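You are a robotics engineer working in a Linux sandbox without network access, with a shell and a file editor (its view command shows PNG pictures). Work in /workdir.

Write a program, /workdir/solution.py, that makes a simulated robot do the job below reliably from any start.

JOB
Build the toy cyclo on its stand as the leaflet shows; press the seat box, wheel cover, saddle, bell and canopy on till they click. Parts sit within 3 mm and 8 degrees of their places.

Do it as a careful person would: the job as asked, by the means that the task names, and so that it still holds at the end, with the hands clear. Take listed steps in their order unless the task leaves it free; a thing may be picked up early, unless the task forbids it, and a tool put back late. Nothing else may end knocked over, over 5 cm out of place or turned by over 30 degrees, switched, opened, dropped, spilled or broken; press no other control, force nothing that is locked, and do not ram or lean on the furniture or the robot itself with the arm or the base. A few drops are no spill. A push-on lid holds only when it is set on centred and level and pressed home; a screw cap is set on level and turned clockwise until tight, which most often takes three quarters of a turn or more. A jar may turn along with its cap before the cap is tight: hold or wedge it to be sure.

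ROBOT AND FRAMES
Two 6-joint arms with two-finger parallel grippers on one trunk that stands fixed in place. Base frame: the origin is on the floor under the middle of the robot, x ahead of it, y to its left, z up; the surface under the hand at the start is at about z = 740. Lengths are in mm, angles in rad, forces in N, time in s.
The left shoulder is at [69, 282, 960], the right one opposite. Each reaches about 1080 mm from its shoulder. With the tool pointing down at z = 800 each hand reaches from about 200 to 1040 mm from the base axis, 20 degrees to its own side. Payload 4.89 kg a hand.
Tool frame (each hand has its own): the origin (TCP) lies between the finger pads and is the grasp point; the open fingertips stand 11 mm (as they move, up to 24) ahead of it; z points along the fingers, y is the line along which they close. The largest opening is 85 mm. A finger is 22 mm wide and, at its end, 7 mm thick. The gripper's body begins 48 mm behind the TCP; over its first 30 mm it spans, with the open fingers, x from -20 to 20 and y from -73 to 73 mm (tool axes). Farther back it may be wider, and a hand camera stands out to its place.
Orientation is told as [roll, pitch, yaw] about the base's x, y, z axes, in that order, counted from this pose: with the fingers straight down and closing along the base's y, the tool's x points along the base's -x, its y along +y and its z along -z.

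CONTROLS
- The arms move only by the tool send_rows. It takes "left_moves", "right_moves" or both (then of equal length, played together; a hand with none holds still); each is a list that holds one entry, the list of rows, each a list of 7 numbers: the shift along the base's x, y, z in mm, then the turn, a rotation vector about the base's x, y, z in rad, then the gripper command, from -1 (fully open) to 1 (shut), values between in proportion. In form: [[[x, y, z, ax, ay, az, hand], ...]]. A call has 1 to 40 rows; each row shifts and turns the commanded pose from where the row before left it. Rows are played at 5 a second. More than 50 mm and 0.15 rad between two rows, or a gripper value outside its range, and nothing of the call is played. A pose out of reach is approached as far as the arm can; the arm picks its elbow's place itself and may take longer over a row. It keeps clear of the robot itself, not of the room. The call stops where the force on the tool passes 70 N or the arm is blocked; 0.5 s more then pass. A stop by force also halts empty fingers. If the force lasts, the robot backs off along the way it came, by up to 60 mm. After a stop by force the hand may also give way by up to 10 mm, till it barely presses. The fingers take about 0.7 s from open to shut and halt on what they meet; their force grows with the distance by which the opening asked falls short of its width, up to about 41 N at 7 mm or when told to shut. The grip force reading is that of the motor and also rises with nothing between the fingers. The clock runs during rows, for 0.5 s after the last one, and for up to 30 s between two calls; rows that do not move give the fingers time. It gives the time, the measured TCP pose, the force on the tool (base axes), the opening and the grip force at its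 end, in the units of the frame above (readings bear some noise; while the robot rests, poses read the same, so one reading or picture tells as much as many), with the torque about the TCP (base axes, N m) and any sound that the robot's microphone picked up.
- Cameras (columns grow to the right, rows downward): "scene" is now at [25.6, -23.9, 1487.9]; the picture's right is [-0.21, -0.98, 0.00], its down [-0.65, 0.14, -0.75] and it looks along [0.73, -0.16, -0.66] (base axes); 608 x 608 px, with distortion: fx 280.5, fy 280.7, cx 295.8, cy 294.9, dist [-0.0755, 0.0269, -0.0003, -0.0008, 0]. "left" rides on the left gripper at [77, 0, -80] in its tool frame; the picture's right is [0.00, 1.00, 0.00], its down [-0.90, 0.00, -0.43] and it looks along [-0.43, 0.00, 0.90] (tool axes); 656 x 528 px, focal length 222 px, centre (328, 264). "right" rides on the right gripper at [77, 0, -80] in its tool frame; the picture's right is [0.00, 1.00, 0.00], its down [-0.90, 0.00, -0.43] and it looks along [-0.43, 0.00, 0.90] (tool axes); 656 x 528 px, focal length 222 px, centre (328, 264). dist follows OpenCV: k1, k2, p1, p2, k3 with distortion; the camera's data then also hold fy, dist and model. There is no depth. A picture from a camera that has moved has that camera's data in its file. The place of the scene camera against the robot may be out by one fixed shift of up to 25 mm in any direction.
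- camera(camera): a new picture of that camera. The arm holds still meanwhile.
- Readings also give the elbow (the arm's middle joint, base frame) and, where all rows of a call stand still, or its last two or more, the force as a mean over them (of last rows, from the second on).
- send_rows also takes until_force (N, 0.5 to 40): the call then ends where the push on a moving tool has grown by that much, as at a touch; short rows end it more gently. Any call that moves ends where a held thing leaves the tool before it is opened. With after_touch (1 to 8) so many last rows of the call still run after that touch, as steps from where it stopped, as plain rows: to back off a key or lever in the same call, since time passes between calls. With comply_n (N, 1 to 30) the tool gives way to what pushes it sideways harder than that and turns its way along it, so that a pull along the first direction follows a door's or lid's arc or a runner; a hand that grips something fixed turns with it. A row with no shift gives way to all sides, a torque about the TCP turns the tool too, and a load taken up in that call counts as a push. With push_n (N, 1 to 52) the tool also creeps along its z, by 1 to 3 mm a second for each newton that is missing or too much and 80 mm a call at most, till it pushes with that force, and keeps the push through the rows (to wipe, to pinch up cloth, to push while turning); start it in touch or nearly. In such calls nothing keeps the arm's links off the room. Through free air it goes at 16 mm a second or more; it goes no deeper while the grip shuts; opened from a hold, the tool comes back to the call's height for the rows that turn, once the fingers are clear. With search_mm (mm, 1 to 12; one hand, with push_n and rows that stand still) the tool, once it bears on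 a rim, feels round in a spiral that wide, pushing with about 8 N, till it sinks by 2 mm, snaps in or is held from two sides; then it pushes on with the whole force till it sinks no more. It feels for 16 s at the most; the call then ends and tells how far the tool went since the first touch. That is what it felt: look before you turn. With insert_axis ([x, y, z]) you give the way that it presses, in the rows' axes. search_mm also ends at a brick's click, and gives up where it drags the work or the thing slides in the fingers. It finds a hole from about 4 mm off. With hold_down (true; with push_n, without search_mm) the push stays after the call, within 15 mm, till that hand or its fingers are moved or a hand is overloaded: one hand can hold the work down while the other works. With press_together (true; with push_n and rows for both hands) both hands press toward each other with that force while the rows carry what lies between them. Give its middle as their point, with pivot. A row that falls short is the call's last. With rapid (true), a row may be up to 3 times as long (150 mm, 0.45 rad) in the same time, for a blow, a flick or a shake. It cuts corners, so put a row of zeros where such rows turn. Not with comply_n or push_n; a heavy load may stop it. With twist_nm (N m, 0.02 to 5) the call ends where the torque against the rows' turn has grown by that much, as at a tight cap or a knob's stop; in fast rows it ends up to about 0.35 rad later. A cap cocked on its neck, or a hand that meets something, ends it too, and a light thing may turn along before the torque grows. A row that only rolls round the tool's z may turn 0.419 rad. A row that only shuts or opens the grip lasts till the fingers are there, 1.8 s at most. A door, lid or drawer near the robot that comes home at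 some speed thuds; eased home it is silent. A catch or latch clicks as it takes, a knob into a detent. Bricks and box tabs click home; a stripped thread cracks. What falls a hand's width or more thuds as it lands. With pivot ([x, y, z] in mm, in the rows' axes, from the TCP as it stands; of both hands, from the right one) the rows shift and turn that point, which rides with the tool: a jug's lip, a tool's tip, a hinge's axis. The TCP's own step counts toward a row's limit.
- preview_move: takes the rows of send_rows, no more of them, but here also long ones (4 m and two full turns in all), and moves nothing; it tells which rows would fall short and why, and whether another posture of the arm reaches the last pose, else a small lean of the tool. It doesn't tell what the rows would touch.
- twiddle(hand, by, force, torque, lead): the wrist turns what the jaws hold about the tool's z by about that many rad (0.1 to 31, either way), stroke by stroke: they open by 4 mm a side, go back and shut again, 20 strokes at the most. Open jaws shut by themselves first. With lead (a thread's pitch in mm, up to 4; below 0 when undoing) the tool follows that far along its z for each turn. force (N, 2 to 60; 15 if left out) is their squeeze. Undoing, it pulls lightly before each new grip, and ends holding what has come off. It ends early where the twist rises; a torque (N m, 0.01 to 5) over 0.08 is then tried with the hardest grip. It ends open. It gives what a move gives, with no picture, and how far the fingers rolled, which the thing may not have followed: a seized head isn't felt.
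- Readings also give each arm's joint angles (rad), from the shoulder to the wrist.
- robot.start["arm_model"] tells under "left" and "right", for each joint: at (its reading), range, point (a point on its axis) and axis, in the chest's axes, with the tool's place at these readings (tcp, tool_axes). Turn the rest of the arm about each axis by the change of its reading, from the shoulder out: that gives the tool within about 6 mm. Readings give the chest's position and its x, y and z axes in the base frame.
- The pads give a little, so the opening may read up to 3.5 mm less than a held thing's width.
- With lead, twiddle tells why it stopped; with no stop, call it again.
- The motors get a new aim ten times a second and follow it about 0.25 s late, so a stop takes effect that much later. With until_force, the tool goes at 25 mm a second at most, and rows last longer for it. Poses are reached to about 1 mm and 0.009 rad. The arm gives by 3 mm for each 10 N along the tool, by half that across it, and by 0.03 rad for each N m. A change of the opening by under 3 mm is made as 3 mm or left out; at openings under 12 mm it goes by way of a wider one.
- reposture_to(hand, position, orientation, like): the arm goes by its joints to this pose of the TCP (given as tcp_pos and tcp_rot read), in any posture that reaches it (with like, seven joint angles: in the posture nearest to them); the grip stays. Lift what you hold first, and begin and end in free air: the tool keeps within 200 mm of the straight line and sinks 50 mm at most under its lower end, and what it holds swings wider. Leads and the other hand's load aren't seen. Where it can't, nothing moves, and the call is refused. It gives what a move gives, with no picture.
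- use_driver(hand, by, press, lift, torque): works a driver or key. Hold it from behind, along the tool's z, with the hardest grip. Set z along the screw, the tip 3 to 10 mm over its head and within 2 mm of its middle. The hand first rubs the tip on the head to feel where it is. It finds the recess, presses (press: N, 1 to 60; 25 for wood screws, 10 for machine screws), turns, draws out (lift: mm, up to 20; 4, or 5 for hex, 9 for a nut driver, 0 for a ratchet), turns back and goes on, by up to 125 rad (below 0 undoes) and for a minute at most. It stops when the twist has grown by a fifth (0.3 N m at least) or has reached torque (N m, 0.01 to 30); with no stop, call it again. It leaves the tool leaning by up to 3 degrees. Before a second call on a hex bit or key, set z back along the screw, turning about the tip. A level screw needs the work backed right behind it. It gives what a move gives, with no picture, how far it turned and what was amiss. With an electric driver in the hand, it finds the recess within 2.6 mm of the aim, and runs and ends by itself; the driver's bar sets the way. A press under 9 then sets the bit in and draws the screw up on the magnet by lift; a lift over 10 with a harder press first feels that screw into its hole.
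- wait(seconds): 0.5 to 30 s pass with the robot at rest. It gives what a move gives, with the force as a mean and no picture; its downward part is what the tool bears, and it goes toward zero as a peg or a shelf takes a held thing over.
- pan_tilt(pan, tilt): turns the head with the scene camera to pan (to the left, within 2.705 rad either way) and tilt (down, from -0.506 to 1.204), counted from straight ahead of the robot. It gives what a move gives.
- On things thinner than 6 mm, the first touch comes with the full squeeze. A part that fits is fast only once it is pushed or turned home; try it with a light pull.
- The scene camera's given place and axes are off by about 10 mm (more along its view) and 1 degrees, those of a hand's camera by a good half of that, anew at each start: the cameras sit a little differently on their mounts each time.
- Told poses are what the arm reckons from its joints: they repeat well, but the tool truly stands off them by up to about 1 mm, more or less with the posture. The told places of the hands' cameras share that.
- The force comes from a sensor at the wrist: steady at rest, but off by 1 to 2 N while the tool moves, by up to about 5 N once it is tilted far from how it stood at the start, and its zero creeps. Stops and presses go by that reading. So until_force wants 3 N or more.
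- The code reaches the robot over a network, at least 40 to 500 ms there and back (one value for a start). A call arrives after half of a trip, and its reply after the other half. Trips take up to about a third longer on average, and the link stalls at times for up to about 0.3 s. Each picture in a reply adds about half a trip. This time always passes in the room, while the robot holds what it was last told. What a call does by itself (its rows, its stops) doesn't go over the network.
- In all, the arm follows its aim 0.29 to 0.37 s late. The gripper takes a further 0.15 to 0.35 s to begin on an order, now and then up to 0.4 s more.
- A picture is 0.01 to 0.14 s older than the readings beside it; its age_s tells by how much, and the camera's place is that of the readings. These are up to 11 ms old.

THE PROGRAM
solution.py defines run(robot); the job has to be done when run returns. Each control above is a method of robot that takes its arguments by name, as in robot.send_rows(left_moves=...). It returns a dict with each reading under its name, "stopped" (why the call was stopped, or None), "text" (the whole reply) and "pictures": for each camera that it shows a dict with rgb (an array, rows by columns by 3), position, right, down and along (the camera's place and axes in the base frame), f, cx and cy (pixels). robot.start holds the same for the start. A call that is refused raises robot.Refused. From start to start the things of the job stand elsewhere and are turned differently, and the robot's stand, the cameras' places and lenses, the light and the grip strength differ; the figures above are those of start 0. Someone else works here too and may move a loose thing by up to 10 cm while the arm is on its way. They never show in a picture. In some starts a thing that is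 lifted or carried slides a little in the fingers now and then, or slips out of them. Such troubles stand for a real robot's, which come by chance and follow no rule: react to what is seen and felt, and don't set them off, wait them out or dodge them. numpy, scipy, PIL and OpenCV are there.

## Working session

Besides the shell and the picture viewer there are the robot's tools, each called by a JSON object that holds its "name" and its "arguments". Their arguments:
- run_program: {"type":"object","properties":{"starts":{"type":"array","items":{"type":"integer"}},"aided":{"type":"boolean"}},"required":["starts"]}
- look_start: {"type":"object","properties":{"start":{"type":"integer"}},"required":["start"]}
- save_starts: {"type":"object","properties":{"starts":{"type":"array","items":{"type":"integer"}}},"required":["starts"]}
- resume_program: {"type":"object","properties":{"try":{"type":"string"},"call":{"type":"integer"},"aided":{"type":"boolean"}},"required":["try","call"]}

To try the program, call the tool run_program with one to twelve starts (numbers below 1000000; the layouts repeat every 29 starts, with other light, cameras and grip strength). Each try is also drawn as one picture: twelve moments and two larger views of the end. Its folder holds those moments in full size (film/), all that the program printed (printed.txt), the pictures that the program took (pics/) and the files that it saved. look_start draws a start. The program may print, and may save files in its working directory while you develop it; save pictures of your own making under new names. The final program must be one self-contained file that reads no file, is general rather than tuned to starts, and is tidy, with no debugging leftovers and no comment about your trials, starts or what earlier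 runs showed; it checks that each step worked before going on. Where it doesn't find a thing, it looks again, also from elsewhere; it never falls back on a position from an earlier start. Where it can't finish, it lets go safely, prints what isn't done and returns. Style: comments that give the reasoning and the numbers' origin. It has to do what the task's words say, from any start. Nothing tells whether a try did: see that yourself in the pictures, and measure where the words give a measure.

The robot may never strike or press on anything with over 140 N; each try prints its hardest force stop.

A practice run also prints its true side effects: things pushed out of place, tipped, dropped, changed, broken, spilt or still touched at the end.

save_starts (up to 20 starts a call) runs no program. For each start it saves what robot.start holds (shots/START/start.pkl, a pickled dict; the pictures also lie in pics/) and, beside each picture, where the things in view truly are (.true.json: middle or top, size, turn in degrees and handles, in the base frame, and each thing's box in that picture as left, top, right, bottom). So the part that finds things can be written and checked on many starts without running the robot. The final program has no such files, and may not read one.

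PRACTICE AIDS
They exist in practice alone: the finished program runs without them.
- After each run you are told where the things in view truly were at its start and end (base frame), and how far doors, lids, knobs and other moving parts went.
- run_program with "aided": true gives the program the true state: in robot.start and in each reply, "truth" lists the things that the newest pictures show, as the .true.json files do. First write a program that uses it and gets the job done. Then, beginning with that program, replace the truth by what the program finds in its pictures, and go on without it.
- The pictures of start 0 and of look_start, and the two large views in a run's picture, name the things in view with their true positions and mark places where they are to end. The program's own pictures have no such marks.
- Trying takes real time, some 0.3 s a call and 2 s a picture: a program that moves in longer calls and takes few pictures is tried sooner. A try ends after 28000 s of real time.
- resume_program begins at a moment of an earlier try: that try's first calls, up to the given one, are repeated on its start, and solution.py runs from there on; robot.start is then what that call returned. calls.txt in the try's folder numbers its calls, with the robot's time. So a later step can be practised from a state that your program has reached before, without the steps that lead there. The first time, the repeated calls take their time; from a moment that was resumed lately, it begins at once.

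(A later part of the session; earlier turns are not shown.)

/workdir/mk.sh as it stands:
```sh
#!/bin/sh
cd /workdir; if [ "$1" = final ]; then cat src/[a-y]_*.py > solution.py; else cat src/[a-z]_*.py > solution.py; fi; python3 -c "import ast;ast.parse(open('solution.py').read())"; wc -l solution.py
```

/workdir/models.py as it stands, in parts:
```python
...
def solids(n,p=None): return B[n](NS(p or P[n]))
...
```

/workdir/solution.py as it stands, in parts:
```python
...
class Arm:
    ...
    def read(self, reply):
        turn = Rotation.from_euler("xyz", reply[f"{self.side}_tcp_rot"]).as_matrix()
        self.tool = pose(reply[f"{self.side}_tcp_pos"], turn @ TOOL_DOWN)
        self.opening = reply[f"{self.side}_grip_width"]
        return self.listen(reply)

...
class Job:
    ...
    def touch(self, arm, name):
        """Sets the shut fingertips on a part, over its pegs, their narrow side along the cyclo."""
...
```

```bash
cd /workdir && sed -n 1,400p src/h_job.py
```

```text
# ----------------------------------------------------------------------------
# The job
# ----------------------------------------------------------------------------

# x, y and forward pitch of the survey's pictures; each sees about 480 mm along x and 1000 along y.
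SURVEY = {"left": [(520, 100, 0), (760, 100, 0.2), (760, 380, 0.2), (520, 380, 0)],
          "right": [(520, -170, 0), (760, -170, 0.2), (760, -480, 0.2), (520, -480, 0)]}
SURVEY_OFFSETS = ((0, 0), (-60, -50), (40, 50))  # what one survey misses, the next sees from elsewhere
# Plainly coloured things first: what is known can't be mistaken for the next thing.
SEARCH_ORDER = ("leaflet", "loaded rack", "frame", "wheel cover", "seat pad", "canopy", "handlebar",
                "backrest", "seat box", "saddle", "footrest", "bell")
MOUNT_SHIFT, MOUNT_TURN = (4, 4, 8), 0.012  # how far a hand camera may sit from its told place
REGRASP_COST = 1.5  # as bad as a tilt of 35 degrees
ENTRY = PEG_HEIGHT + 3  # a part this far above its place is just clear of the pegs
LANDING = 9.2  # this far above its place rests a part that has missed its pegs or its grooves
CLICK_TRAVEL = 0.8  # a push fit rests about this far above its place till it clicks
PUSHES = (8, 12, 16, 22, 30, 40, 52)  # N; push fits take 5 to 45
# N that hold the cyclo's front down, 127 or 110 mm before the rear post, against 52 N at 56 mm behind it.
COUNTERHOLDS = {"seat box": 30, "canopy": 36}
FORK_WIDTH, COVER_WIDTH = 39.8, 46.8  # of the cyclo's rear, without and with the wheel cover
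REAR_LIFTED = 3.1 * DEG  # the frame's tilt when it rests on top of the stand's rear peg
BACKREST_TOE = np.array([22.1, 0, 44])  # the foot's front edge, over which the canopy's weight tips it
ATTEMPTS = 30  # steps for one part; one that has fallen on its back takes up to six


class Load:
    """The part in a hand."""

    def __init__(self, name, hop, T):
        self.name, self.hop, self.arm, self.width = name, hop, hop.arm, hop.arm.opening
        # The pads centre the part and turn it square to them; it keeps only its place in their plane.
        off = inv(self.arm.tool) @ T @ hop.grasp.tool
        self.settled = pose(off[:3, 3] * (1, 0, 1), rot(rotvec(off) * Y)) @ inv(hop.grasp.tool)
        self.grip = self.settled  # its pose in the tool's axes: as last measured, and as it lay before that
        self.has_slid = False
        self.recognised = True

    @property
    def pose(self):
        return self.arm.tool @ self.grip

    def move(self, T, **options):
        return self.arm.move(T @ inv(self.grip), **options)

    def correct_height(self, by):
        """One picture tells little of a slide along its line of sight; a height that was felt tells the rest."""
        sight = apply(self.grip, SHAPES[self.name].middle) - CAMERA_IN_TOOL
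        self.grip = self.settled = shifted(self.grip, sight * by / min(self.arm.tool[2, :3] @ sight, -0.5 * norm(sight)))


class Job:
    def __init__(self, robot):
        self.sounds = []  # heard during the present step
        self.arms = [Arm(robot, side, self.sounds) for side in ("left", "right")]
        self.poses = {}  # of all that is known
        self.table = None  # the sides of an area that surely is table
        self.load = None
        self.placed = []  # the parts that sit in their places
        self.clicked = []
        self.suspects = []  # clicked parts of which one has popped off again, the likeliest first
        self.presses = dict.fromkeys(CLICKING, 0)
        self.doubtful = False  # whether the cyclo is due for an inspection
        self.sagging = None  # the canopy's pose while it hangs forward
        self.lost = {}  # parts that have strayed: where each was last, and whether it has fallen
        self.reachable = {}  # the poses at which loose parts were last checked for being hemmed in
        self.tried = {name: [] for name in PLACES}  # grasps

    def other(self, arm):
        return self.arms[arm is self.arms[0]]

    def arm_for(self, point):
        """The nearer hand of those that reach a point from straight above."""
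        tools = [pose(point + up * Z, TOOL_DOWN) for up in (20, 130)]
        return min(self.arms, key=lambda arm: (any(arm.joints(T) is None for T in tools), norm(arm.tool[:3, 3] - point)))

    def without(self, name):
        return {other: T for other, T in self.poses.items() if other != name}

    def room(self, without=None):
        return Room(self.without(without))

    def place(self, name):
        return self.poses["stand"] @ pose(CYCLO_ON_STAND + PLACES[name], AXLE_AT_REST if name in IN_RACK else np.eye(3))

    def in_rack(self, name):
        return name in IN_RACK and offset(name, self.poses[name], self.poses["rack"] @ IN_RACK[name])[0] < 8

    def freedom(self, name, shift):
        """How a thing may differ from its pose; one in the rack can slide and turn on its axle."""
        T = self.poses[name]
        if name in self.placed:
            return Freedom([name], 1.5, 0.03, pose(apply(T, SHAPES[name].middle)))
        if self.in_rack(name):
            return Freedom([name], (0.7, 2, 0.7), (0.01, 0.05, 0.02), T)
        return loose_freedom(name, T, shift)

    # ---- Moving ------------------------------------------------------------

    def travel(self, arm, goal):
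        load = self.load if self.load and self.load.arm is arm else None
        way = self.room(load and load.name).way(arm, goal, self.other(arm), load and (SHAPES[load.name], load.grip))
        if way is None:
            raise Trouble(f"no free way for the {arm.side} arm")
        if load:  # at half speed, so that a part that slips out doesn't fly or roll far
            way = [T for A, B in itertools.pairwise([arm.tool] + way) for T in (between(A, B, 0.5), B)]
        arm.follow(way)

    def park(self, arm):
        if gap(arm.tool, arm.home)[0] > 20:
            self.travel(arm, arm.home)

    def look_at(self, arm, point, distance, yaw):
        """A picture of a point, from straight above if the arm reaches there, else from nearer the shoulder."""
        outward = unit((point - arm.base) * (1, 1, 0))
        room = self.room()
        for pitch, more in itertools.product((0, 0.25, 0.5, 0.75), (0, 60)):
            axes = rot(pitch * np.cross(outward, Z)) @ rot(yaw * Z) @ TOOL_DOWN
            T = pose(point + axes @ (40, 0, -distance - more), axes)  # aslant, so that the sides show too
            if (arm.joints(T) is not None and room.clearance(hand_solids(round(arm.opening)), T)[0] > 15
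                    and room.way(arm, T, self.other(arm))):
                self.travel(arm, T)
                return [arm.look()]
        return []

    def look_round(self, point, distance, yaws):
        """Pictures of a point from several sides, by the nearer hand."""
        arm = min(self.arms, key=lambda a: norm(a.base - point))
        self.park(self.other(arm))
        arm.set_opening(FULL_OPENING)
        return [view for yaw in yaws for view in self.look_at(arm, point, distance, yaw)]

    # ---- Looking -----------------------------------------------------------

    def survey(self, by):
        """Pictures of the whole table, taken above all that can stand on it."""
        views = []
        for arm in self.arms[::-1]:
            arm.move(pose((460, arm.outside * 490, SAFE_Z), TOOL_DOWN))
        for arm in self.arms:
            for x, y, pitch in SURVEY[arm.side]:
                arm.move(pose((x + by[0], y + by[1], SAFE_Z), rot(-pitch * Y) @ TOOL_DOWN))
                views.append(arm.look())
        return views

    def canvases(self, views):
        return [Canvas(view, self.poses) for view in views]

    def calibrate(self, views, names, reaches):
        """Fits the cameras' mounts together with the named things."""
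        for view in views:
            view.mount = next(arm.mount for arm in self.arms if arm.side == view.side)
        mounts = [Freedom([view for view in views if view.side == arm.side], MOUNT_SHIFT, MOUNT_TURN) for arm in self.arms]
        self.poses.update(fit(views, {name: self.poses[name] for name in names},
                              mounts + [self.freedom(name, 8) for name in names], reaches)[0])
        for arm, mount in zip(self.arms, mounts):
            arm.mount = arm.mount @ mount.motion

    def recognise(self, canvases, name, fallen=False):
        """Searches pictures for a thing, first in the ways in which it is likely to lie; tells whether it was found."""
        rests, expected = resting_poses(name), []
        if name not in PLACES:
            trials = [(rests[:1], False)] * 2  # the search is a random one
        elif fallen:  # it may even have fallen into place
            trials = [(rests, True)]
            expected = [self.place(name)] + ([self.poses["rack"] @ IN_RACK[name]] if name in IN_RACK else [])
        else:  # only the saddle is laid out on its side
            trials = [(rests[:1], False), (rests, False)][name == "saddle":]
        for sides, tumbled in trials:
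            seen = find(canvases, name, self.without(name), sides, tumbled, expected)
            if seen and seen.plausible:
                if name == "loaded rack":
                    self.poses.update({"rack": seen.pose} | {part: seen.pose @ T for part, T in IN_RACK.items()})
                else:
                    self.poses[name] = seen.pose
                return True
        return False

    def take_stock(self):
        """Finds everything, and measures how the hand cameras truly sit."""
        missing = list(SEARCH_ORDER)
        for by in SURVEY_OFFSETS:
            views = self.survey(by)
            if "stand" not in self.poses:
                # The stand is large enough to be found before the cameras are calibrated.
                seen = find(self.canvases(views), "stand", {}, resting_poses("stand")[:1])
                if not seen:
                    continue
                self.poses["stand"] = seen.pose
                self.calibrate(views, ["stand"], (14, 9, 5, 3))
            canvases = self.canvases(views)
            if not self.recognise(canvases, "stand"):
                del self.poses["stand"]
                continue
            missing = [name for name in missing if not self.recognise(canvases, name)]
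            if not missing:
                break
        if not {"stand", "leaflet", "rack"} <= set(self.poses):
            raise Trouble("the stand, the rack or the leaflet isn't to be seen")
        self.table = ConvexHull(self.room().points[:, :2]).equations
        # Only pictures with the hand turned tell a shifted camera from a shifted table.
        middle = apply(self.poses["stand"], SHAPES["stand"].middle)
        for arm in self.arms[::-1]:
            self.park(self.other(arm))
            for yaw in (1.5, -1.5):
                views += self.look_at(arm, middle, 130, yaw)
        self.calibrate(views, [name for name in self.poses if name != "leaflet"], (10, 6, 3, 2))

    def lose(self, name, fallen):
        self.lost[name] = apply(self.poses.pop(name), SHAPES[name].middle), fallen
        if name in self.placed:
            self.placed.remove(name)

    def take_roll(self, canvases, names, fallen):
        """Counts as lost those of the named parts that show neither their borders nor their paints; gives them."""
        views = [canvas.view for canvas in canvases]
        support = fit(views, self.poses, [self.freedom(name, 2.5) for name in names], (6, 4, 2))[1] if names else {}
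        doubted = [name for name in names if support[name].share < 0.33 and support[name].borders > 30]
        gone = [name for name in doubted
                if sighting(canvases, name, self.without(name), self.poses[name], self.freedom(name, 2.5)).paint_share < 0.25]
        for name in gone:
            self.lose(name, fallen)
        return gone

    def near(self, point, reach):
        return [name for name in PLACES if name in self.poses and norm(self.poses[name][:3, 3] - point) < reach]

    def seek_at(self, name, point, fallen):
        """Looks closely for a part round a point; tells whether it was found."""
        spot = np.r_[point[:2], TABLE_Z + 20]
        canvases = self.canvases(self.look_round(spot, 190, (1.4, 0, -1.4)))
        if not (canvases and self.recognise(canvases, name, fallen)):
            return False
        self.lost.pop(name, None)
        if fallen:  # it may have knocked others over
            spared = {name} | {"canopy"} & set(self.placed)  # which may sag, and is looked at in the end
            self.take_roll(canvases, [other for other in self.near(spot, 200) if other not in spared], True)
        if fallen and name in ALIKE_ENDS:  # how it lies shows only from near by
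            middle = apply(self.poses[name], SHAPES[name].middle)
            if canvases := self.canvases(self.look_round(middle, 50, (-1.4, 0, 1.4))):
                for canvas in canvases:
                    canvas.narrow_to(middle, SHAPES[name].radius + 15)
                self.recognise(canvases, name, True)
        return True

    def seek(self, name):
        """Looks for a part that isn't where it was: round that place, then all over the table."""
        last, fallen = self.lost.get(name, (None, False))
        if last is not None and self.seek_at(name, last, fallen):
            return
        for by in SURVEY_OFFSETS:
            for arm in self.arms:
                self.park(arm)
                arm.set_opening(FULL_OPENING)
            seen = find(self.canvases(self.survey(by)), name, self.poses, resting_poses(name), True)
            if seen and self.seek_at(name, apply(seen.pose, SHAPES[name].middle), True):
                return
            if seen and seen.plausible:
                self.poses[name] = seen.pose
                self.lost.pop(name, None)
                return
        raise Trouble(f"the {name} isn't to be seen")

    def review(self, view, name):
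        """Checks in a close picture that a part and its neighbours lie as planned; someone may have moved one."""
        canvases, planned, known = self.canvases([view]), self.poses[name], self.without(name)
        stands = upright(planned) and planned[2, 3] < resting_poses(name)[0][2, 3] + 3
        if self.in_rack(name) or offset(name, planned, self.place(name))[0] < 3:
            seen = sighting(canvases, name, known, planned, self.freedom(name, 2.5))
        elif stands:
            seen = find(canvases, name, known, resting_poses(name)[:1], False, [planned])
        else:
            canvases[0].narrow_to(apply(planned, SHAPES[name].middle), SHAPES[name].radius + 10)
            seen = find(canvases, name, known, resting_poses(name), True, [planned])
        distance, angle = offset(name, seen.pose, planned)
        if seen.paint_share + seen.support.share > 0.6:
            self.poses[name] = most_alike(name, seen.pose, planned)
        if self.poses[name] is planned or distance > 15 or angle > 0.6:  # one picture may not tell its ends apart
            self.lose(name, not stands)
            raise Trouble(f"the {name} isn't where it was")
        neighbours = [other for other in self.near(view.camera[:3, 3], 330) if other != name and other not in self.placed]
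        if gone := self.take_roll(canvases, neighbours, False):
            raise Trouble(f"not where it was: {', '.join(gone)}")
        if distance > 3 or angle > 0.1:
            raise Trouble(f"the {name} lies otherwise than planned")

    def sight(self, view, name, T, freedom, reaches):
        """Fits a part together with the cyclo so far. Gives its pose, how its base seems shifted, and its support.

        That shift holds the arm's own error of up to 1 mm, which so drops out, and the parts' play on their pegs.
        """
        base, built = SITS_ON[name], [other for other in self.placed if other != name]
        here = pose(self.place(name)[:3, 3])
        freedoms = [freedom, Freedom(["stand"] + built, 1.0, 0.002, here),
                    Freedom(built, (0.5, 0.5, 0), (0, 0, 0.004), here)]
        if base in ("handlebar", "backrest"):
            freedoms.append(Freedom([base], (0.5, 0.5, 0), (0, 0, 0.02), here))
        poses, support = fit([view], {**self.poses, name: T}, freedoms, reaches)
        return poses[name], poses[base] @ inv(self.poses[base]), support[name]

    def measure_grip(self):
        """Measures how the part lies in the fingers, where it may have slid; gives its base's seeming shift."""
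        load, view = self.load, self.load.arm.look()
        tool, down = load.arm.tool, -way_out(load.arm.tool)
        settled = tool @ load.settled

        def supposing(T, spread):
            sliding = Freedom([load.name], (spread, 0.5, spread), (0.01, 0.005 + 0.007 * spread, 0.01), tool)
            return self.sight(view, load.name, T, sliding, (8, 5, 3, 2) if spread > 1 else (5, 3, 2))

        def merit(fitted):
            """Parts slide down; seldom do they go aside by more than 2 mm or turn by more than 2 degrees."""
            slide = fitted[0] @ inv(settled)
            aside = (apply(slide, tool[:3, 3]) - tool[:3, 3]) @ np.cross(tool[:3, 1], down)
            odd = np.log1p(np.square((aside / 2, norm(rotvec(slide)) / (2 * DEG)))).sum()
            return fitted[2].evidence - 0.08 * odd * fitted[2].borders

        T, shift, support = still = supposing(settled, 0.7)
        if support.share < 0.8:
            canvas = Canvas(view, self.without(load.name))
            canvas.explain(self.without(load.name))
            guesses = [settled, *search_between_pads(canvas, load.name, settled, tool, down)]
            slid = max((supposing(guess, 3) for guess in guesses), key=merit)
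            T, shift, support = slid if merit(slid) > merit(still) + 3 + 0.05 * support.borders else still
        load.grip, load.recognised = inv(tool) @ T, support.share > 0.25 or support.borders < 15
        if T is not still[0]:
            load.has_slid |= offset(load.name, load.grip, load.settled)[0] > 2
            load.settled = load.grip
        return shift

    def check_seat(self, view, name):
        """Makes sure that a part that was let go sits in its place."""
        place = self.poses[name]
        toe = apply(self.poses["stand"], CYCLO_ON_STAND + BACKREST_TOE)
        guesses = [turned(place, -sag * DEG * place[:3, 1], toe) for sag in ((0, 3, 6) if name == "canopy" else (0,))]
        resting = [Freedom([name], 2, 0.04, pose(apply(T, SHAPES[name].middle))) for T in guesses]
        T, shift, support = max((self.sight(view, name, *guess, (6, 4, 2)) for guess in zip(guesses, resting)),
                                key=lambda fitted: fitted[2].evidence)
        distance, angle = offset(name, T, shift @ place)
        if name == "canopy" and support.share > 0.5 and distance < 14:
            forward = (apply(shift @ place, SHAPES[name].middle) - apply(T, SHAPES[name].middle)) @ place[:3, 0]
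            self.sagging = T if forward > 2.5 else None
        elif distance > 4 or angle > 7 * DEG or "thud" in self.sounds:
            self.lose(name, True)
        else:
            self.take_roll(self.canvases([view]), [name], True)
        if name not in self.placed:
            raise Trouble(f"the {name} doesn't sit in its place")

    # ---- Planning ----------------------------------------------------------

    def free_spots(self, name, room):
        """Three places for setting a part down: roomy, near, and apart from each other."""
        grid = np.mgrid[380:800:25, -400:400:25].reshape(2, -1).T
        grid = grid[(grid @ self.table[:, :2].T + self.table[:, 2]).max(1) < -SHAPES[name].radius / 2]
        free = np.minimum(cKDTree(room.points[:, :2]).query(grid)[0] - min(SHAPES[name].radius, 65), 70)
        score = free - 0.05 * norm(grid - self.poses[name][:2, 3]) - 0.05 * norm(grid - (550, 0))
        spots = []
        for k in np.argsort(-score):
            if free[k] > 12 and len(spots) < 3 and all(norm(grid[k] - spot) > 150 for spot in spots):
                spots.append(grid[k])
        return spots

    def hemmed_in(self):
        """A loose part that will be much harder to reach once the parts before it are on the cyclo, or None."""
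        later = dict(self.poses)
        for name in PLACES:
            T = later.pop(name, None)
            if T is not None and name not in self.placed and name not in IN_RACK and self.reachable.get(name) is not T:
                self.reachable[name] = T
                then = Room(later).best_hop(self.arms, name, T, [T])
                if not then or then.cost > 4:
                    if self.room(without=name).best_hop(self.arms, name, T, [T], then.cost - 3 if then else np.inf):
                        return name
            later[name] = self.place(name)
        return None

    def plan(self, name, aside):
        """The next carry of a part: straight to its place if a good grasp serves both ends, unless it is to go aside."""
        room, start = self.room(without=name), self.poses[name]
        goals = [self.place(name) @ same for same in SAME_AFTER[name]]
        spots, rests = self.free_spots(name, room), resting_poses(name)

        def best_hop(start, ends, worst=np.inf, rough=False):
            return room.best_hop(self.arms, name, start, ends, worst, ends is goals, self.tried[name], rough)

        def on_spots(poses):
            poses = [pose((*spot, 0), rot(k * np.pi / 4 * Z)) @ T for spot in spots for k in range(8) for T in poses]
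            return [T for T in poses if room.clearance(SHAPES[name].solids, T)[0] > 12]

        def by_way_of_standing(start, worst=np.inf):
            """A carry that stands the part upright, from where it can be put on; wheels go into their rack."""
            if name in IN_RACK:
                ends = [self.poses["rack"] @ IN_RACK[name] @ same @ pose(axes=rot(k * np.pi / 6 * Y))
                        for same in SAME_AFTER[name] for k in range(12)]
            else:
                ends = on_spots(rests[:1])
            while ends and (hop := best_hop(start, ends, worst - 1.2)):
                if best_hop(hop.end.part, goals, worst - hop.cost):
```

```bash
cd /workdir && sed -n 400,800p src/h_job.py
```

```text
                if best_hop(hop.end.part, goals, worst - hop.cost):
                    return hop
                ends = [end for end in ends if end is not hop.end.part]
            return None

        def by_way_of_leaning(start, worst=np.inf):
            """A carry that sets the part on an edge, from where it falls upright."""
            hops = (best_hop(start, on_spots(leaning(name, rests[0], share)), worst - 1.2) for share in LEANS)
            return name not in IN_RACK and next(filter(None, hops), None)

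        if name in ROUND and not upright(start):
            # How it is spun doesn't matter: a wheel counts as spun as in its place, the bell so that a pinch is level.
            heading = pose(axes=rot(np.arctan2(start[1, 2], start[0, 2]) * Z))
            start = self.poses[name] = most_alike(name, start, heading if name == "bell" else goals[0])
        direct = None if aside else best_hop(start, goals)
        if direct and self.in_rack(name) and direct.cost < 9:  # only a crank that hangs askew gains by another hop
            return direct
        worst = direct.cost - REGRASP_COST if direct else np.inf
        if hop := by_way_of_standing(start, worst) or start[2, 2] < 0.9 and by_way_of_leaning(start, worst) or direct:
            return hop
        # Hemmed in or upside down: first into the open, on the side that it lies on if that will do.
        for lean, rest in itertools.product((0, *LEANS), sorted(rests, key=lambda rest: -rest[2, :3] @ start[2, :3])):
            hop = best_hop(start, on_spots(leaning(name, rest, lean) if lean else [rest]))
            for end in on_spots([rest]) if hop else ():
                if (hop := hop if lean else best_hop(start, [end])) and (by_way_of_standing(end) or by_way_of_leaning(end)):
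                    return hop
        for above in (0, 8):  # the fingers may reach below it
            if hop := best_hop(start, on_spots([shifted(on_table(name, start), above * Z)]), rough=True):
                return hop
        self.lose(name, True)  # perhaps it was seen wrongly
        raise Trouble(f"no grasp reaches the {name}")

    # ---- Handling ----------------------------------------------------------

    def approach(self, hop):
        """Brings the open hand over a part; gives a picture of it."""
        arm, tool = hop.arm, hop.start.part @ hop.grasp.tool
        self.park(self.other(arm))
        if hop.start.opening > arm.opening and self.room().clearance(hand_solids(round(hop.start.opening)), arm.tool)[0] < 5:
            self.park(arm)  # there is room to open
        arm.set_opening(hop.start.opening)
        self.travel(arm, shifted(tool, LOOK_BACK * hop.start.out))
        return arm.look()

    def grasp(self, name, hop, T):
        """Goes down round the part at T, has a last look from there, and shuts the fingers."""
        arm, tool = hop.arm, T @ hop.grasp.tool
        arm.move(shifted(tool, 50 * hop.start.out))
        try:
            if arm.move(tool, step=5, until_force=5):
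                raise Trouble(f"the fingers met something on their way to the {name}")
            if name not in self.placed:
                fitted, support = fit([arm.look()], self.poses, [self.freedom(name, 1.5)], (5, 3, 2))
                if support[name].share > 0.33:
                    T = most_alike(name, fitted[name], T)
                if gap(arm.tool, T @ hop.grasp.tool)[0] > 0.8:
                    arm.move(T @ hop.grasp.tool)
            arm.set_opening(0)
            if not (arm.opening > 1.5 if hop.grasp.rough else -3.5 < arm.opening - hop.grasp.width < 2):
                raise Trouble(f"the fingers closed to {arm.opening:.0f} mm, not {hop.grasp.width:.0f}, on the {name}")
        except Trouble:
            self.back_out(arm, hop.start.opening, hop.start.out)
            if name not in self.placed:
                self.lose(name, True)
            raise
        self.load = Load(name, hop, T)

    def back_out(self, arm, opening, out):
        arm.set_opening(opening)
        arm.move(shifted(arm.tool, LOOK_BACK * out), step=15)

    def let_go(self, stop):
        load, self.load = self.load, None
        self.poses[load.name] = stop.part
        self.back_out(load.arm, stop.opening, stop.out)

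    def carry_over(self, goal):
        """Lifts the held part clear and carries it over a goal; gives its height there."""
        load, room = self.load, self.room(without=self.load.name)
        if not self.in_rack(load.name) and (by := room.sidestep(load)).any():
            load.move(shifted(load.pose, 2 * Z))
            load.move(shifted(load.pose, by), step=5, until_force=8)
        load.move(shifted(load.pose, room.rise(load.name, load.pose) * Z), step=12)
        height = room.rise(load.name, goal)
        self.travel(load.arm, shifted(goal, height * Z) @ inv(load.grip))
        return height

    def set_down(self, stop, unsure=False):
        name, rough = self.load.name, self.load.hop.grasp.rough
        self.carry_over(stop.part)
        if not rough:
            self.measure_grip()
        self.load.move(shifted(stop.part, 10 * Z), step=8, until_force=5)
        self.load.move(shifted(stop.part, -1.5 * Z), step=1, until_force=3)
        self.let_go(stop)
        if unsure or rough or not upright(stop.part) and not self.in_rack(name):
            self.lose(name, True)  # it may have rolled or tipped

    def line_up(self, place, height):
        """Brings the held part just over its pegs; gives its place as this arm sees it."""
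        load = self.load
        for _ in range(4):
            seen = self.measure_grip() @ place
            if not load.recognised:
                raise Trouble(f"the {load.name} isn't recognised in the fingers")
            distance, angle = gap(load.pose, shifted(seen, height * Z))
            load.move(shifted(seen, height * Z))
            entry = ENTRY + 3 * load.has_slid
            if height != entry:
                height = entry
                load.move(shifted(seen, height * Z), step=6, until_force=5)
            elif distance < 1.5 and angle < 1.5 * DEG:
                break
        return seen

    def lower(self, seen):
        """Lowers the held part onto its pegs; tells whether it went on."""
        load = self.load
        for force in (4, 6):  # the first touch may be a peg's chamfer
            load.move(shifted(seen, CLICK_TRAVEL * (load.name in CLICKING) * Z), step=1.5, until_force=force)
            above = (load.pose - seen)[2, 3]
            if above < 3:
                break
        else:
            if load.has_slid:
                load.correct_height(LANDING - above)
            return False
        if load.name == "bell" and load.has_slid:  # it is too small to be measured surely; only its click is proof
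            self.push(load.arm, 22)
            return "snap" in self.sounds
        return True

    def put_on(self, stop):
        """Puts the held part in its place; if it lands on top of its pegs, tries a little aside."""
        name, arm = self.load.name, self.load.arm
        height = self.carry_over(stop.part)
        for aside in ((0, 0), (0, 0), (1.2, 0), (-1.2, 0), (0, 1.2), (0, -1.2)):
            seen = self.line_up(shifted(stop.part, (*aside, 0)), height)
            if self.lower(seen):
                break
            height = ENTRY + 6
            self.load.move(shifted(seen, height * Z), step=6)
        else:
            self.doubtful = "frame" in self.placed
            raise Trouble(f"the {name} doesn't go onto its pegs")
        if name == "canopy":  # let go, it would tip forward; the grip bears 30 N along the pads
            self.push(arm, 30)
            self.wedge_backrest(seen)
        self.placed.append(name)
        self.let_go(stop)
        self.check_seat(arm.look(), name)

    def pinch_rear(self):
        """Pinches the cyclo at the single wheel's axle, if there is room.

        That brings the frame over its rear post, and centres the axle, which is just as long as the fork is wide.
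        A millimetre off centre, the wheel's hub lies under the cover's foot, and the cover pops off again.
        """
        width, height = (COVER_WIDTH, 20) if "wheel cover" in self.placed else (FORK_WIDTH, -5)
        tips = self.poses["stand"] @ pose(CYCLO_ON_STAND + PLACES["single wheel"] + height * Z)
        arm = self.arm_for(tips[:3, 3])
        tools = [tips @ pose(fingertip(width) * Z, rot(yaw * Z) @ TOOL_DOWN) for yaw in (0, np.pi)]
        tools = [T for T in tools if self.room().clearance(hand_solids(round(width + 16)), T)[0] > 2]
        if not tools:
            return
        tool = min(tools, key=lambda T: gap(T, arm.tool)[1])
        self.park(self.other(arm))
        arm.set_opening(width + 16)
        self.travel(arm, shifted(tool, LOOK_BACK * Z))
        if not arm.move(tool, step=5, until_force=5):
            arm.set_opening(width - 3)
        self.back_out(arm, width + 16, Z)

    def wedge_backrest(self, seen):
        """Twists the held canopy, so that the backrest's foot wedges between its two pegs.

        Left loose, the backrest tips forward under the canopy's weight, by the 4 degrees that its
        play allows, and that puts the canopy 6 mm out. The play takes up 1 degree of the twist,
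        and the arm's give the rest.
        """
        self.load.arm.bear_down(4)
        T = turned(seen, -3 * DEG * Z, apply(seen, CLICKING["canopy"]))
        # Half a millimetre forward and aside keeps the canopy's middle where it belongs.
        self.load.move(shifted(T, seen[:3, :3] @ (-0.6, -0.5, 0) + (self.load.pose - seen)[2, 3] * Z))

    def right_canopy(self):
        place = self.poses["canopy"]
        hop = self.room(without="canopy").best_hop(self.arms, "canopy", place, [place], final=True)
        if not hop:
            raise Trouble("no grasp reaches the canopy")
        self.check_seat(self.approach(hop), "canopy")
        if self.sagging is not None:
            self.grasp("canopy", hop, self.sagging)
            try:
                seen = self.measure_grip() @ place
                self.load.move(seen, step=2)
                self.wedge_backrest(seen)
            finally:
                self.let_go(hop.end)
            self.check_seat(hop.arm.look(), "canopy")

    def has_snapped(self):
        return self.sounds[-1:] == ["snap"]

    def push(self, arm, most):
        """Raises the push step by step till the click."""
        for force in PUSHES:
            if force <= most and not self.has_snapped():
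                arm.bear_down(force)

    def touch(self, arm, name):
        """Sets the shut fingertips on a part, over its pegs, their narrow side along the cyclo."""
        axes = [self.poses["stand"][:3, :3] @ rot(yaw * Z) @ TOOL_DOWN for yaw in (np.pi / 2, -np.pi / 2)]
        tool = pose(apply(self.place(name), CLICKING[name]) + fingertip(0) * Z, min(axes, key=lambda a: a[0, 0]))
        arm.set_opening(0)
        self.travel(arm, shifted(tool, 25 * Z))
        arm.move(shifted(tool, 12 * Z))
        if not arm.move(shifted(tool, -4 * Z), step=1.5, until_force=3) or (arm.tool - tool)[2, 3] > 6:
            self.lose(name, True)
            raise Trouble(f"the {name} isn't felt at its height")

    def press_home(self, name):
        """Presses a part with the fingertips till it clicks; if it has popped off before, with all force."""
        arm = self.arm_for(apply(self.place(name), CLICKING[name]))
        pressing = []
        try:
            if name == "wheel cover":
                # It lies behind the stand's rear post, so a push on it would lever the frame's front up.
                holder = min(self.arms, key=lambda a: a.outside * self.poses["stand"][1, 0])
                arm = self.other(holder)
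                self.park(arm)
                pressing.append(holder)
                held = "canopy" if "canopy" in self.placed else "seat box"
                self.touch(holder, held)
                holder.bear_down(COUNTERHOLDS[held], hold_down=True)
            else:
                self.park(self.other(arm))
            pressing.append(arm)
            self.touch(arm, name)
            self.push(arm, max(PUSHES))
            if self.presses[name] and self.has_snapped():
                arm.bear_down(max(PUSHES))
        finally:
            for one in reversed(pressing):
                if one.tool[2, 3] < SAFE_Z - 60:
                    one.move(shifted(one.tool, 60 * Z), step=12)
        if name in self.suspects and not self.sounds:  # it had stayed fast
            self.suspects.remove(name)
            return
        self.presses[name] += 1
        if "snap" not in self.sounds or name == "canopy":
            arm.set_opening(FULL_OPENING)
            self.check_seat(arm.look(), name)
        if not self.has_snapped():
            raise Trouble(f"the {name} isn't fast")

    def take_off(self, name):
        """Lays a part aside that won't get fast, for a fresh start."""
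        self.presses[name] = 0
        self.placed.remove(name)
        self.carry(name, aside=True)

    def carry(self, name, aside=False):
        """One carry of a part toward its place."""
        self.clicked = [other for other in self.clicked if other != name]
        self.suspects = [other for other in self.suspects if other != name]
        hop = self.plan(name, aside)
        if name == "wheel cover" and hop.final:
            self.pinch_rear()
        self.tried[name].append(hop.grasp)
        self.review(self.approach(hop), name)
        self.grasp(name, hop, self.poses[name])
        self.put_on(hop.end) if hop.final else self.set_down(hop.end)

    def empty_hand(self):
        """After a trouble: a part that is still held goes back to where it came from; it may have been seen wrongly."""
        load, arm = self.load, self.load.arm
        arm.send(np.zeros((3, 6)))
        if arm.opening > max(load.width - 4, 1):
            self.set_down(load.hop.start, unsure=True)
        else:
            self.poses[load.name], self.load = load.pose, None
            self.lose(load.name, True)
            arm.move(shifted(arm.tool, LOOK_BACK * way_out(arm.tool)), step=15)

    # ---- The whole ---------------------------------------------------------

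    def box_is_covered(self):
        return any(SITS_ON[name] == "seat box" for name in self.placed)

    def undone(self):
        """The parts that need a step, in order. A covered seat box can only be pressed through the canopy."""
        due = [name for name in PLACES if name not in self.placed or name in CLICKING and name not in self.clicked
               or name == "canopy" and self.sagging is not None]
        return (due + self.suspects if self.box_is_covered() else self.suspects + due) + ["frame"] * self.doubtful

    def advance(self, name):
        """The next step for a part."""
        if self.load:
            self.empty_hand()
        elif self.lost or name not in self.poses:
            self.seek(next(iter(self.lost), name))
        elif self.doubtful:
            self.inspect()
        elif name not in self.placed:
            distance, angle = offset(name, self.poses[name], self.place(name))
            if distance < (9 if name == "canopy" else 2.5) and angle < (7 if name == "canopy" else 4) * DEG:
                self.poses[name] = self.place(name)
                self.placed.append(name)
            elif early := self.hemmed_in():
                self.carry(early, aside=True)
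            else:
                self.carry(name)
        elif name == "canopy" and name in self.clicked and self.sagging is not None:
            self.right_canopy()
        elif self.presses[name] < 3 or name == "seat box" and self.box_is_covered():
            self.press_home(name)
        else:
            self.take_off(name)

    def book_sounds(self, name):
        """A snap has fastened the part in hand; a pop doesn't tell which part it has freed."""
        for sound in self.sounds:
            if sound == "pop":
                likeliest = [name] * (name in self.clicked) + ["canopy"] * self.box_is_covered() + self.clicked[::-1]
                self.suspects = [one for one in dict.fromkeys(likeliest) if one != "seat box" or not self.box_is_covered()]
            elif sound == "snap" and name in CLICKING and name not in self.clicked:
                self.clicked.append(name)
            elif sound == "snap":
                self.suspects = []
        self.sounds.clear()

    def cyclo_tilt(self, views):
        """How far the cyclo is tilted about the stand's front post."""
        post = self.poses["stand"] @ pose(CYCLO_ON_STAND * Z)
        fits = []
        for tilt in (0, REAR_LIFTED):
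            poses = {name: turned(self.poses[name], -tilt * post[:3, 1], post[:3, 3]) for name in self.placed}
            freedoms = [Freedom(self.placed, 1, (0.005, 0.02, 0.02), post), Freedom(["stand"] + self.placed, 1, 0.002, post)]
            poses, support = fit(views, self.poses | poses, freedoms)
            fits.append((sum(one.evidence for one in support.values()), -rotvec(inv(poses["stand"]) @ poses["frame"])[1]))
        return max(fits)[1]

    def inspect(self):
        """A look at the whole cyclo from both sides."""
        views = self.look_round(apply(self.place("frame"), (70, 0, 60)), 150, (0, 3))
        if not views:
            raise Trouble("no hand gets a view of the cyclo")
        if self.cyclo_tilt(views) > REAR_LIFTED / 2:
            self.pinch_rear()
            raise Trouble("the cyclo's rear was off its post")
        self.doubtful = False
        if "canopy" in self.placed:
            self.check_seat(views[0], "canopy")
        self.take_roll(self.canvases(views), [name for name in self.placed if name != "canopy"], True)

    def build(self):
        self.take_stock()
        steps = dict.fromkeys(PLACES, 0)
        while undone := self.undone():
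            name = undone[0]
            steps[name] += 1
            if steps[name] > ATTEMPTS:
                raise Trouble(f"gave up on the {name}")
            try:
                try:
                    self.advance(name)
                finally:
                    self.book_sounds(name)
                if name != "frame" and not self.undone():
                    self.doubtful = True
            except Trouble as trouble:
                print(f"{name}: {trouble}")

    def withdraw(self):
        """Sets down what is still held and takes both hands clear."""
        for step in [self.empty_hand] * bool(self.load) + [functools.partial(self.park, arm) for arm in self.arms]:
            try:
                step()
            except Trouble as trouble:
                print(trouble)


def run(robot):
    job = Job(robot)
    try:
        job.build()
    except Trouble as trouble:
        print(trouble)
    if job.table is not None:
        job.withdraw()
    print(f"Not done: {', '.join(job.undone())}." if job.undone() else "The cyclo is built.")
```

```bash
cd /workdir && cat src/z_dev.py; ls runs | tail -20
```

```text
# ---- dev hooks (not part of the final program) ----
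import pickle, time, traceback
np.set_printoptions(precision=2, suppress=True, linewidth=170)
import warnings; warnings.filterwarnings('ignore', 'Gimbal')
def _show(T): return f"{np.round(T[:3,3],1)} {np.round(Rotation.from_matrix(T[:3,:3]).as_euler('xyz',degrees=True),1)}"
class _Spy:
    def __init__(s, robot): s.r, s.start, s.n, s.truth, s.last, s.Refused, s.t, s.aim = robot, robot.start, globals().get('CALL0', 0), {}, None, robot.Refused, 0, {}
    def __getattr__(s, k):
        def call(**a):
            d = getattr(s.r, k)(**a); s.n += 1
            for t in d.get('truth', []): s.truth[t['name']] = t
            if 'heard' in d: print('   HEARD', s.n, d['heard'], a.get('push_n', ''))
            if k == 'send_rows':
                side = 'left' if 'left_moves' in a else 'right'; rows = np.array(a[side + '_moves'][0]); p = np.array(d[side + '_tcp_pos'])
                with open('track.txt', 'a') as f: print(s.n, side, int(bool(d['stopped'])), int('push_n' in a), *rows[:, :3].sum(0).round(3), *p, *d[side + '_contact_force'], d[side + '_grip_width'], file=f)
            if k == 'camera': s.last = d['pictures'][a['camera']]
            else:
                s.t = d['time_s']
                if d['stopped'] and ('until_force' not in a or 'as was asked' not in d['stopped']): print('   STOP', s.n, d['stopped'][:100], _job.load and _show(_job.load.pose))
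            return d
        return call
_spy = None; _job = None
def _wrap(cls, k, after):
    f = getattr(cls, k)
    def g(self, *a, **kw):
        t = time.time(); r = f(self, *a, **kw); after(self, a, r, time.time() - t); return r
    setattr(cls, k, g)
def _looked(arm, a, view, t):
    view.n = _spy.n
    pickle.dump(dict(side=arm.side, tool=arm.tool, opening=arm.opening, mount=arm.mount, poses=dict(_job.poses), built=list(_job.placed), truth=dict(_spy.truth),
                     held=_job.load and (_job.load.name, _job.load.grip), pic={k: v for k, v in _spy.last.items() if k != 'rgb'}), open(f'look{_spy.n:03d}.pkl', 'wb'))
_wrap(Arm, 'look', _looked)
def _planned(j, a, h, t):
    tl = lambda s: round(np.degrees(np.arccos(min(1, -(s.part @ h.grasp.tool)[2, 2]))))
    print(f"[{_spy.n}] {a[0]}: {h.arm.side} {'ROUGH ' * h.grasp.rough}{'FINAL' if h.final else 'via '+_show(h.end.part)} w={h.grasp.width} open {h.start.opening:.0f}/{h.end.opening:.0f} tilt {tl(h.start)}/{tl(h.end)} cost {h.cost:.1f} at {h.start.part[:2,3].round()} ({t:.1f}s)")
_wrap(Job, 'plan', _planned)
_sight = Job.sight; _fits = []
def _s(j, *a):
    r = _sight(j, *a); _fits.append(r); return r
Job.sight = _s
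_measure = Job.measure_grip
def _m(j):
    _fits.clear(); l = j.load; g0, s0 = l.grip, l.settled; r = _measure(j); m = SHAPES[l.name].middle; p = j.place(l.name)[:3, 3]
    d = apply(l.grip, m) - apply(g0, m); a = rotvec(l.grip @ inv(g0)) / DEG
    if s0 is not l.settled or norm(d) > 1.5 or norm(a) > 1.5 or _fits[0][2].share < 0.45:
        print(f"   [{_spy.n}] {'SLID' if s0 is not l.settled else 'grip'} {d} {a} shift {apply(r, p) - p} sup", ' '.join(f"{f[2].share:.2f}/{f[2].evidence:.0f}" for f in _fits), f"of {_fits[0][2].borders:.0f}")
    return r
Job.measure_grip = _m
_check = Job.check_seat
def _c(j, view, name):
    _fits.clear(); place = j.poses[name]
    try: _check(j, view, name)
    finally:
        T, shift, s = max(_fits, key=lambda f: f[2].evidence); off = inv(shift @ place) @ T; d, a = offset(name, T, shift @ place)
        if d > 1.5 or a > 2.5 * DEG or s.share < 0.45 or name == 'canopy': print(f"   [{view.n}] seat {name} {apply(off, SHAPES[name].middle) - SHAPES[name].middle} {rotvec(off) / DEG} sup {s.share:.2f}/{s.borders:.0f}")
Job.check_seat = _c
_lmove = Load.move
def _lm(l, T, **o):
    r = _lmove(l, T, **o)
    if r and o.get('until_force') != 3: print(f"   [{_spy.n}] touch {o['until_force']} N at {(l.pose - T)[:3, 3]}")
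    return r
Load.move = _lm
_wrap(Job, 'calibrate', lambda j, a, r, t: len(a[1]) > 1 and print('   mounts', [_show(x.mount) for x in j.arms], 'stand', _show(j.poses['stand'])))
_find = find
def find(c, name, known, rests, tumbled=False, expected=()):
    t = time.time(); r = _find(c, name, known, rests, tumbled, expected)
    moved = r and len(expected) == 1 and offset(name, r.pose, expected[0])
    if not r or (name != 'stand' and (not r.plausible or r.support.share < 0.45 or (_job.table is not None and (len(c) > 1 or moved[0] > 2 or moved[1] > 0.05)))):
        print(f"   [{_spy.n}] find {name} ({len(c)} views, {len(rests)}{'t' * tumbled}, {time.time() - t:.0f}s)", r and f"area {r.paint_share:.2f} edges {r.support.share:.2f}/{r.support.borders:.0f} {_show(r.pose)} mid {apply(r.pose, SHAPES[name].middle).round()}",
              {k: v for k, v in _spy.truth.get({'frame': 'cyclo frame'}.get(name, name), {}).items() if k in ('centre', 'tilt', 'yaw')})
    return r
_advance = Job.advance
_KEYS = ('poses', 'table', 'placed', 'clicked', 'sagging', 'lost', 'presses', 'suspects')
def _adv(j, name):
    if not j.load: pickle.dump(dict({k: getattr(j, k) for k in _KEYS}, arms=[(a.mount, a.grip) for a in j.arms], n=_spy.n), open(f'state{_spy.n:03d}.pkl', 'wb'))
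    if globals().get('UNTIL') and UNTIL not in j.undone(): raise SystemError('until')
    return _advance(j, name)
Job.advance = _adv
_init = Job.__init__
def _new(self, robot):
    global _job
    _job = self; _init(self, robot)
    if st := globals().get('RESUME'):
        for k in _KEYS:
            if k in st: setattr(self, k, st[k])
        self.clicked = [n for n in PLACES if n in self.clicked]
        for a, (m, g) in zip(self.arms, st['arms']): a.mount, a.grip = m, g
        self.take_stock = lambda: None
Job.__init__ = _new
_wrap(Room, 'sidestep', lambda r, a, by, t: by.any() and print(f'   [{_spy.n}] SIDESTEP {by} ({t:.1f}s)'))
_follow = Arm.follow
def _f(arm, poses, **o):
    l = _job.load
    if l and l.arm is arm and _chaos and l.name in _chaos and l.hop.final and len(poses) > 8 and gap(poses[0], poses[-1])[0] > 60:
        left = np.array([norm((T - poses[-1])[:2, 3]) for T in poses]); k = max(1, np.argmax(left <= _chaos.pop(l.name)))
        _follow(arm, poses[:k]); print(f'   [{_spy.n}] CHAOS drop {l.name} {left[k]:.0f} mm before its place, at', apply(l.pose, SHAPES[l.name].middle).round())
        arm.set_opening(l.hop.grasp.width + 12); arm.send(np.zeros((3, 6))); arm.set_opening(0)
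        raise Trouble('chaos')
    return _follow(arm, poses, **o)
Arm.follow = _f
_chaos = {}
_run = run
def run(robot):
    global _spy
    _spy = _Spy(robot); t = time.time()
    if n := globals().get('CHAOS'):
        g = np.random.default_rng(int(robot.start['pictures']['scene']['rgb'].sum()) if 'scene' in robot.start.get('pictures', {}) else 0)
        _chaos.update(n if type(n) is dict else {list(PLACES)[k]: g.uniform(5, 130) for k in g.choice(len(PLACES), n, replace=False)}); print('chaos', _chaos)
    try: _run(_spy)
    except SystemError: pass
    except Exception: traceback.print_exc(file=__import__('sys').stdout)
    out = []
    for n in PLACES:
        if (q := _spy.truth.get({'frame': 'cyclo frame'}.get(n, n))) and 'stand' in _job.poses:
            e = np.array(q['centre']) - apply(_job.place(n), SHAPES[n].middle)
            if norm(e) > 1.6 or q['tilt'] > 2 and n not in IN_RACK: out.append(f"{n} {e.round(1)} tilt {q['tilt']}")
    print(f'calls {_spy.n} sim {_spy.t:.0f}s real {time.time() - t:.0f}s off:', out)
044_start104
044_start107
044_start108
044_start110
044_start112
044_start113
044_start115
044_start116
045_start115
046_start117
046_start118
046_start119
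046_start120
046_start121
046_start122
046_start123
046_start124
047_start120
048_start121
049_start120
```

```bash
cd /workdir && python3 - <<'E'
s=open('src/a_geom.py').read()
doc='''"""Builds the toy cyclo on its stand.

Every part has a model made of convex solids. The hand cameras survey the table; things are
found by their paints and then fitted by their edges, which also calibrates the cameras.
The parts go on in the leaflet's order. For each, a grasp is planned that serves both where
it lies and where it goes, if need be by way of standing it up first. Over its pegs the part
is measured in the fingers, together with the cyclo, and then lowered by touch. Push fits are
pressed with rising force till their click is heard. After a slip, or where a part has been
moved, it is sought anew.
"""

'''
if not s.startswith('"""'): open('src/a_geom.py','w').write(doc+s)
E
./mk.sh; awk 'length>125' solution.py | wc -l
```

```text
2304 solution.py
23
```

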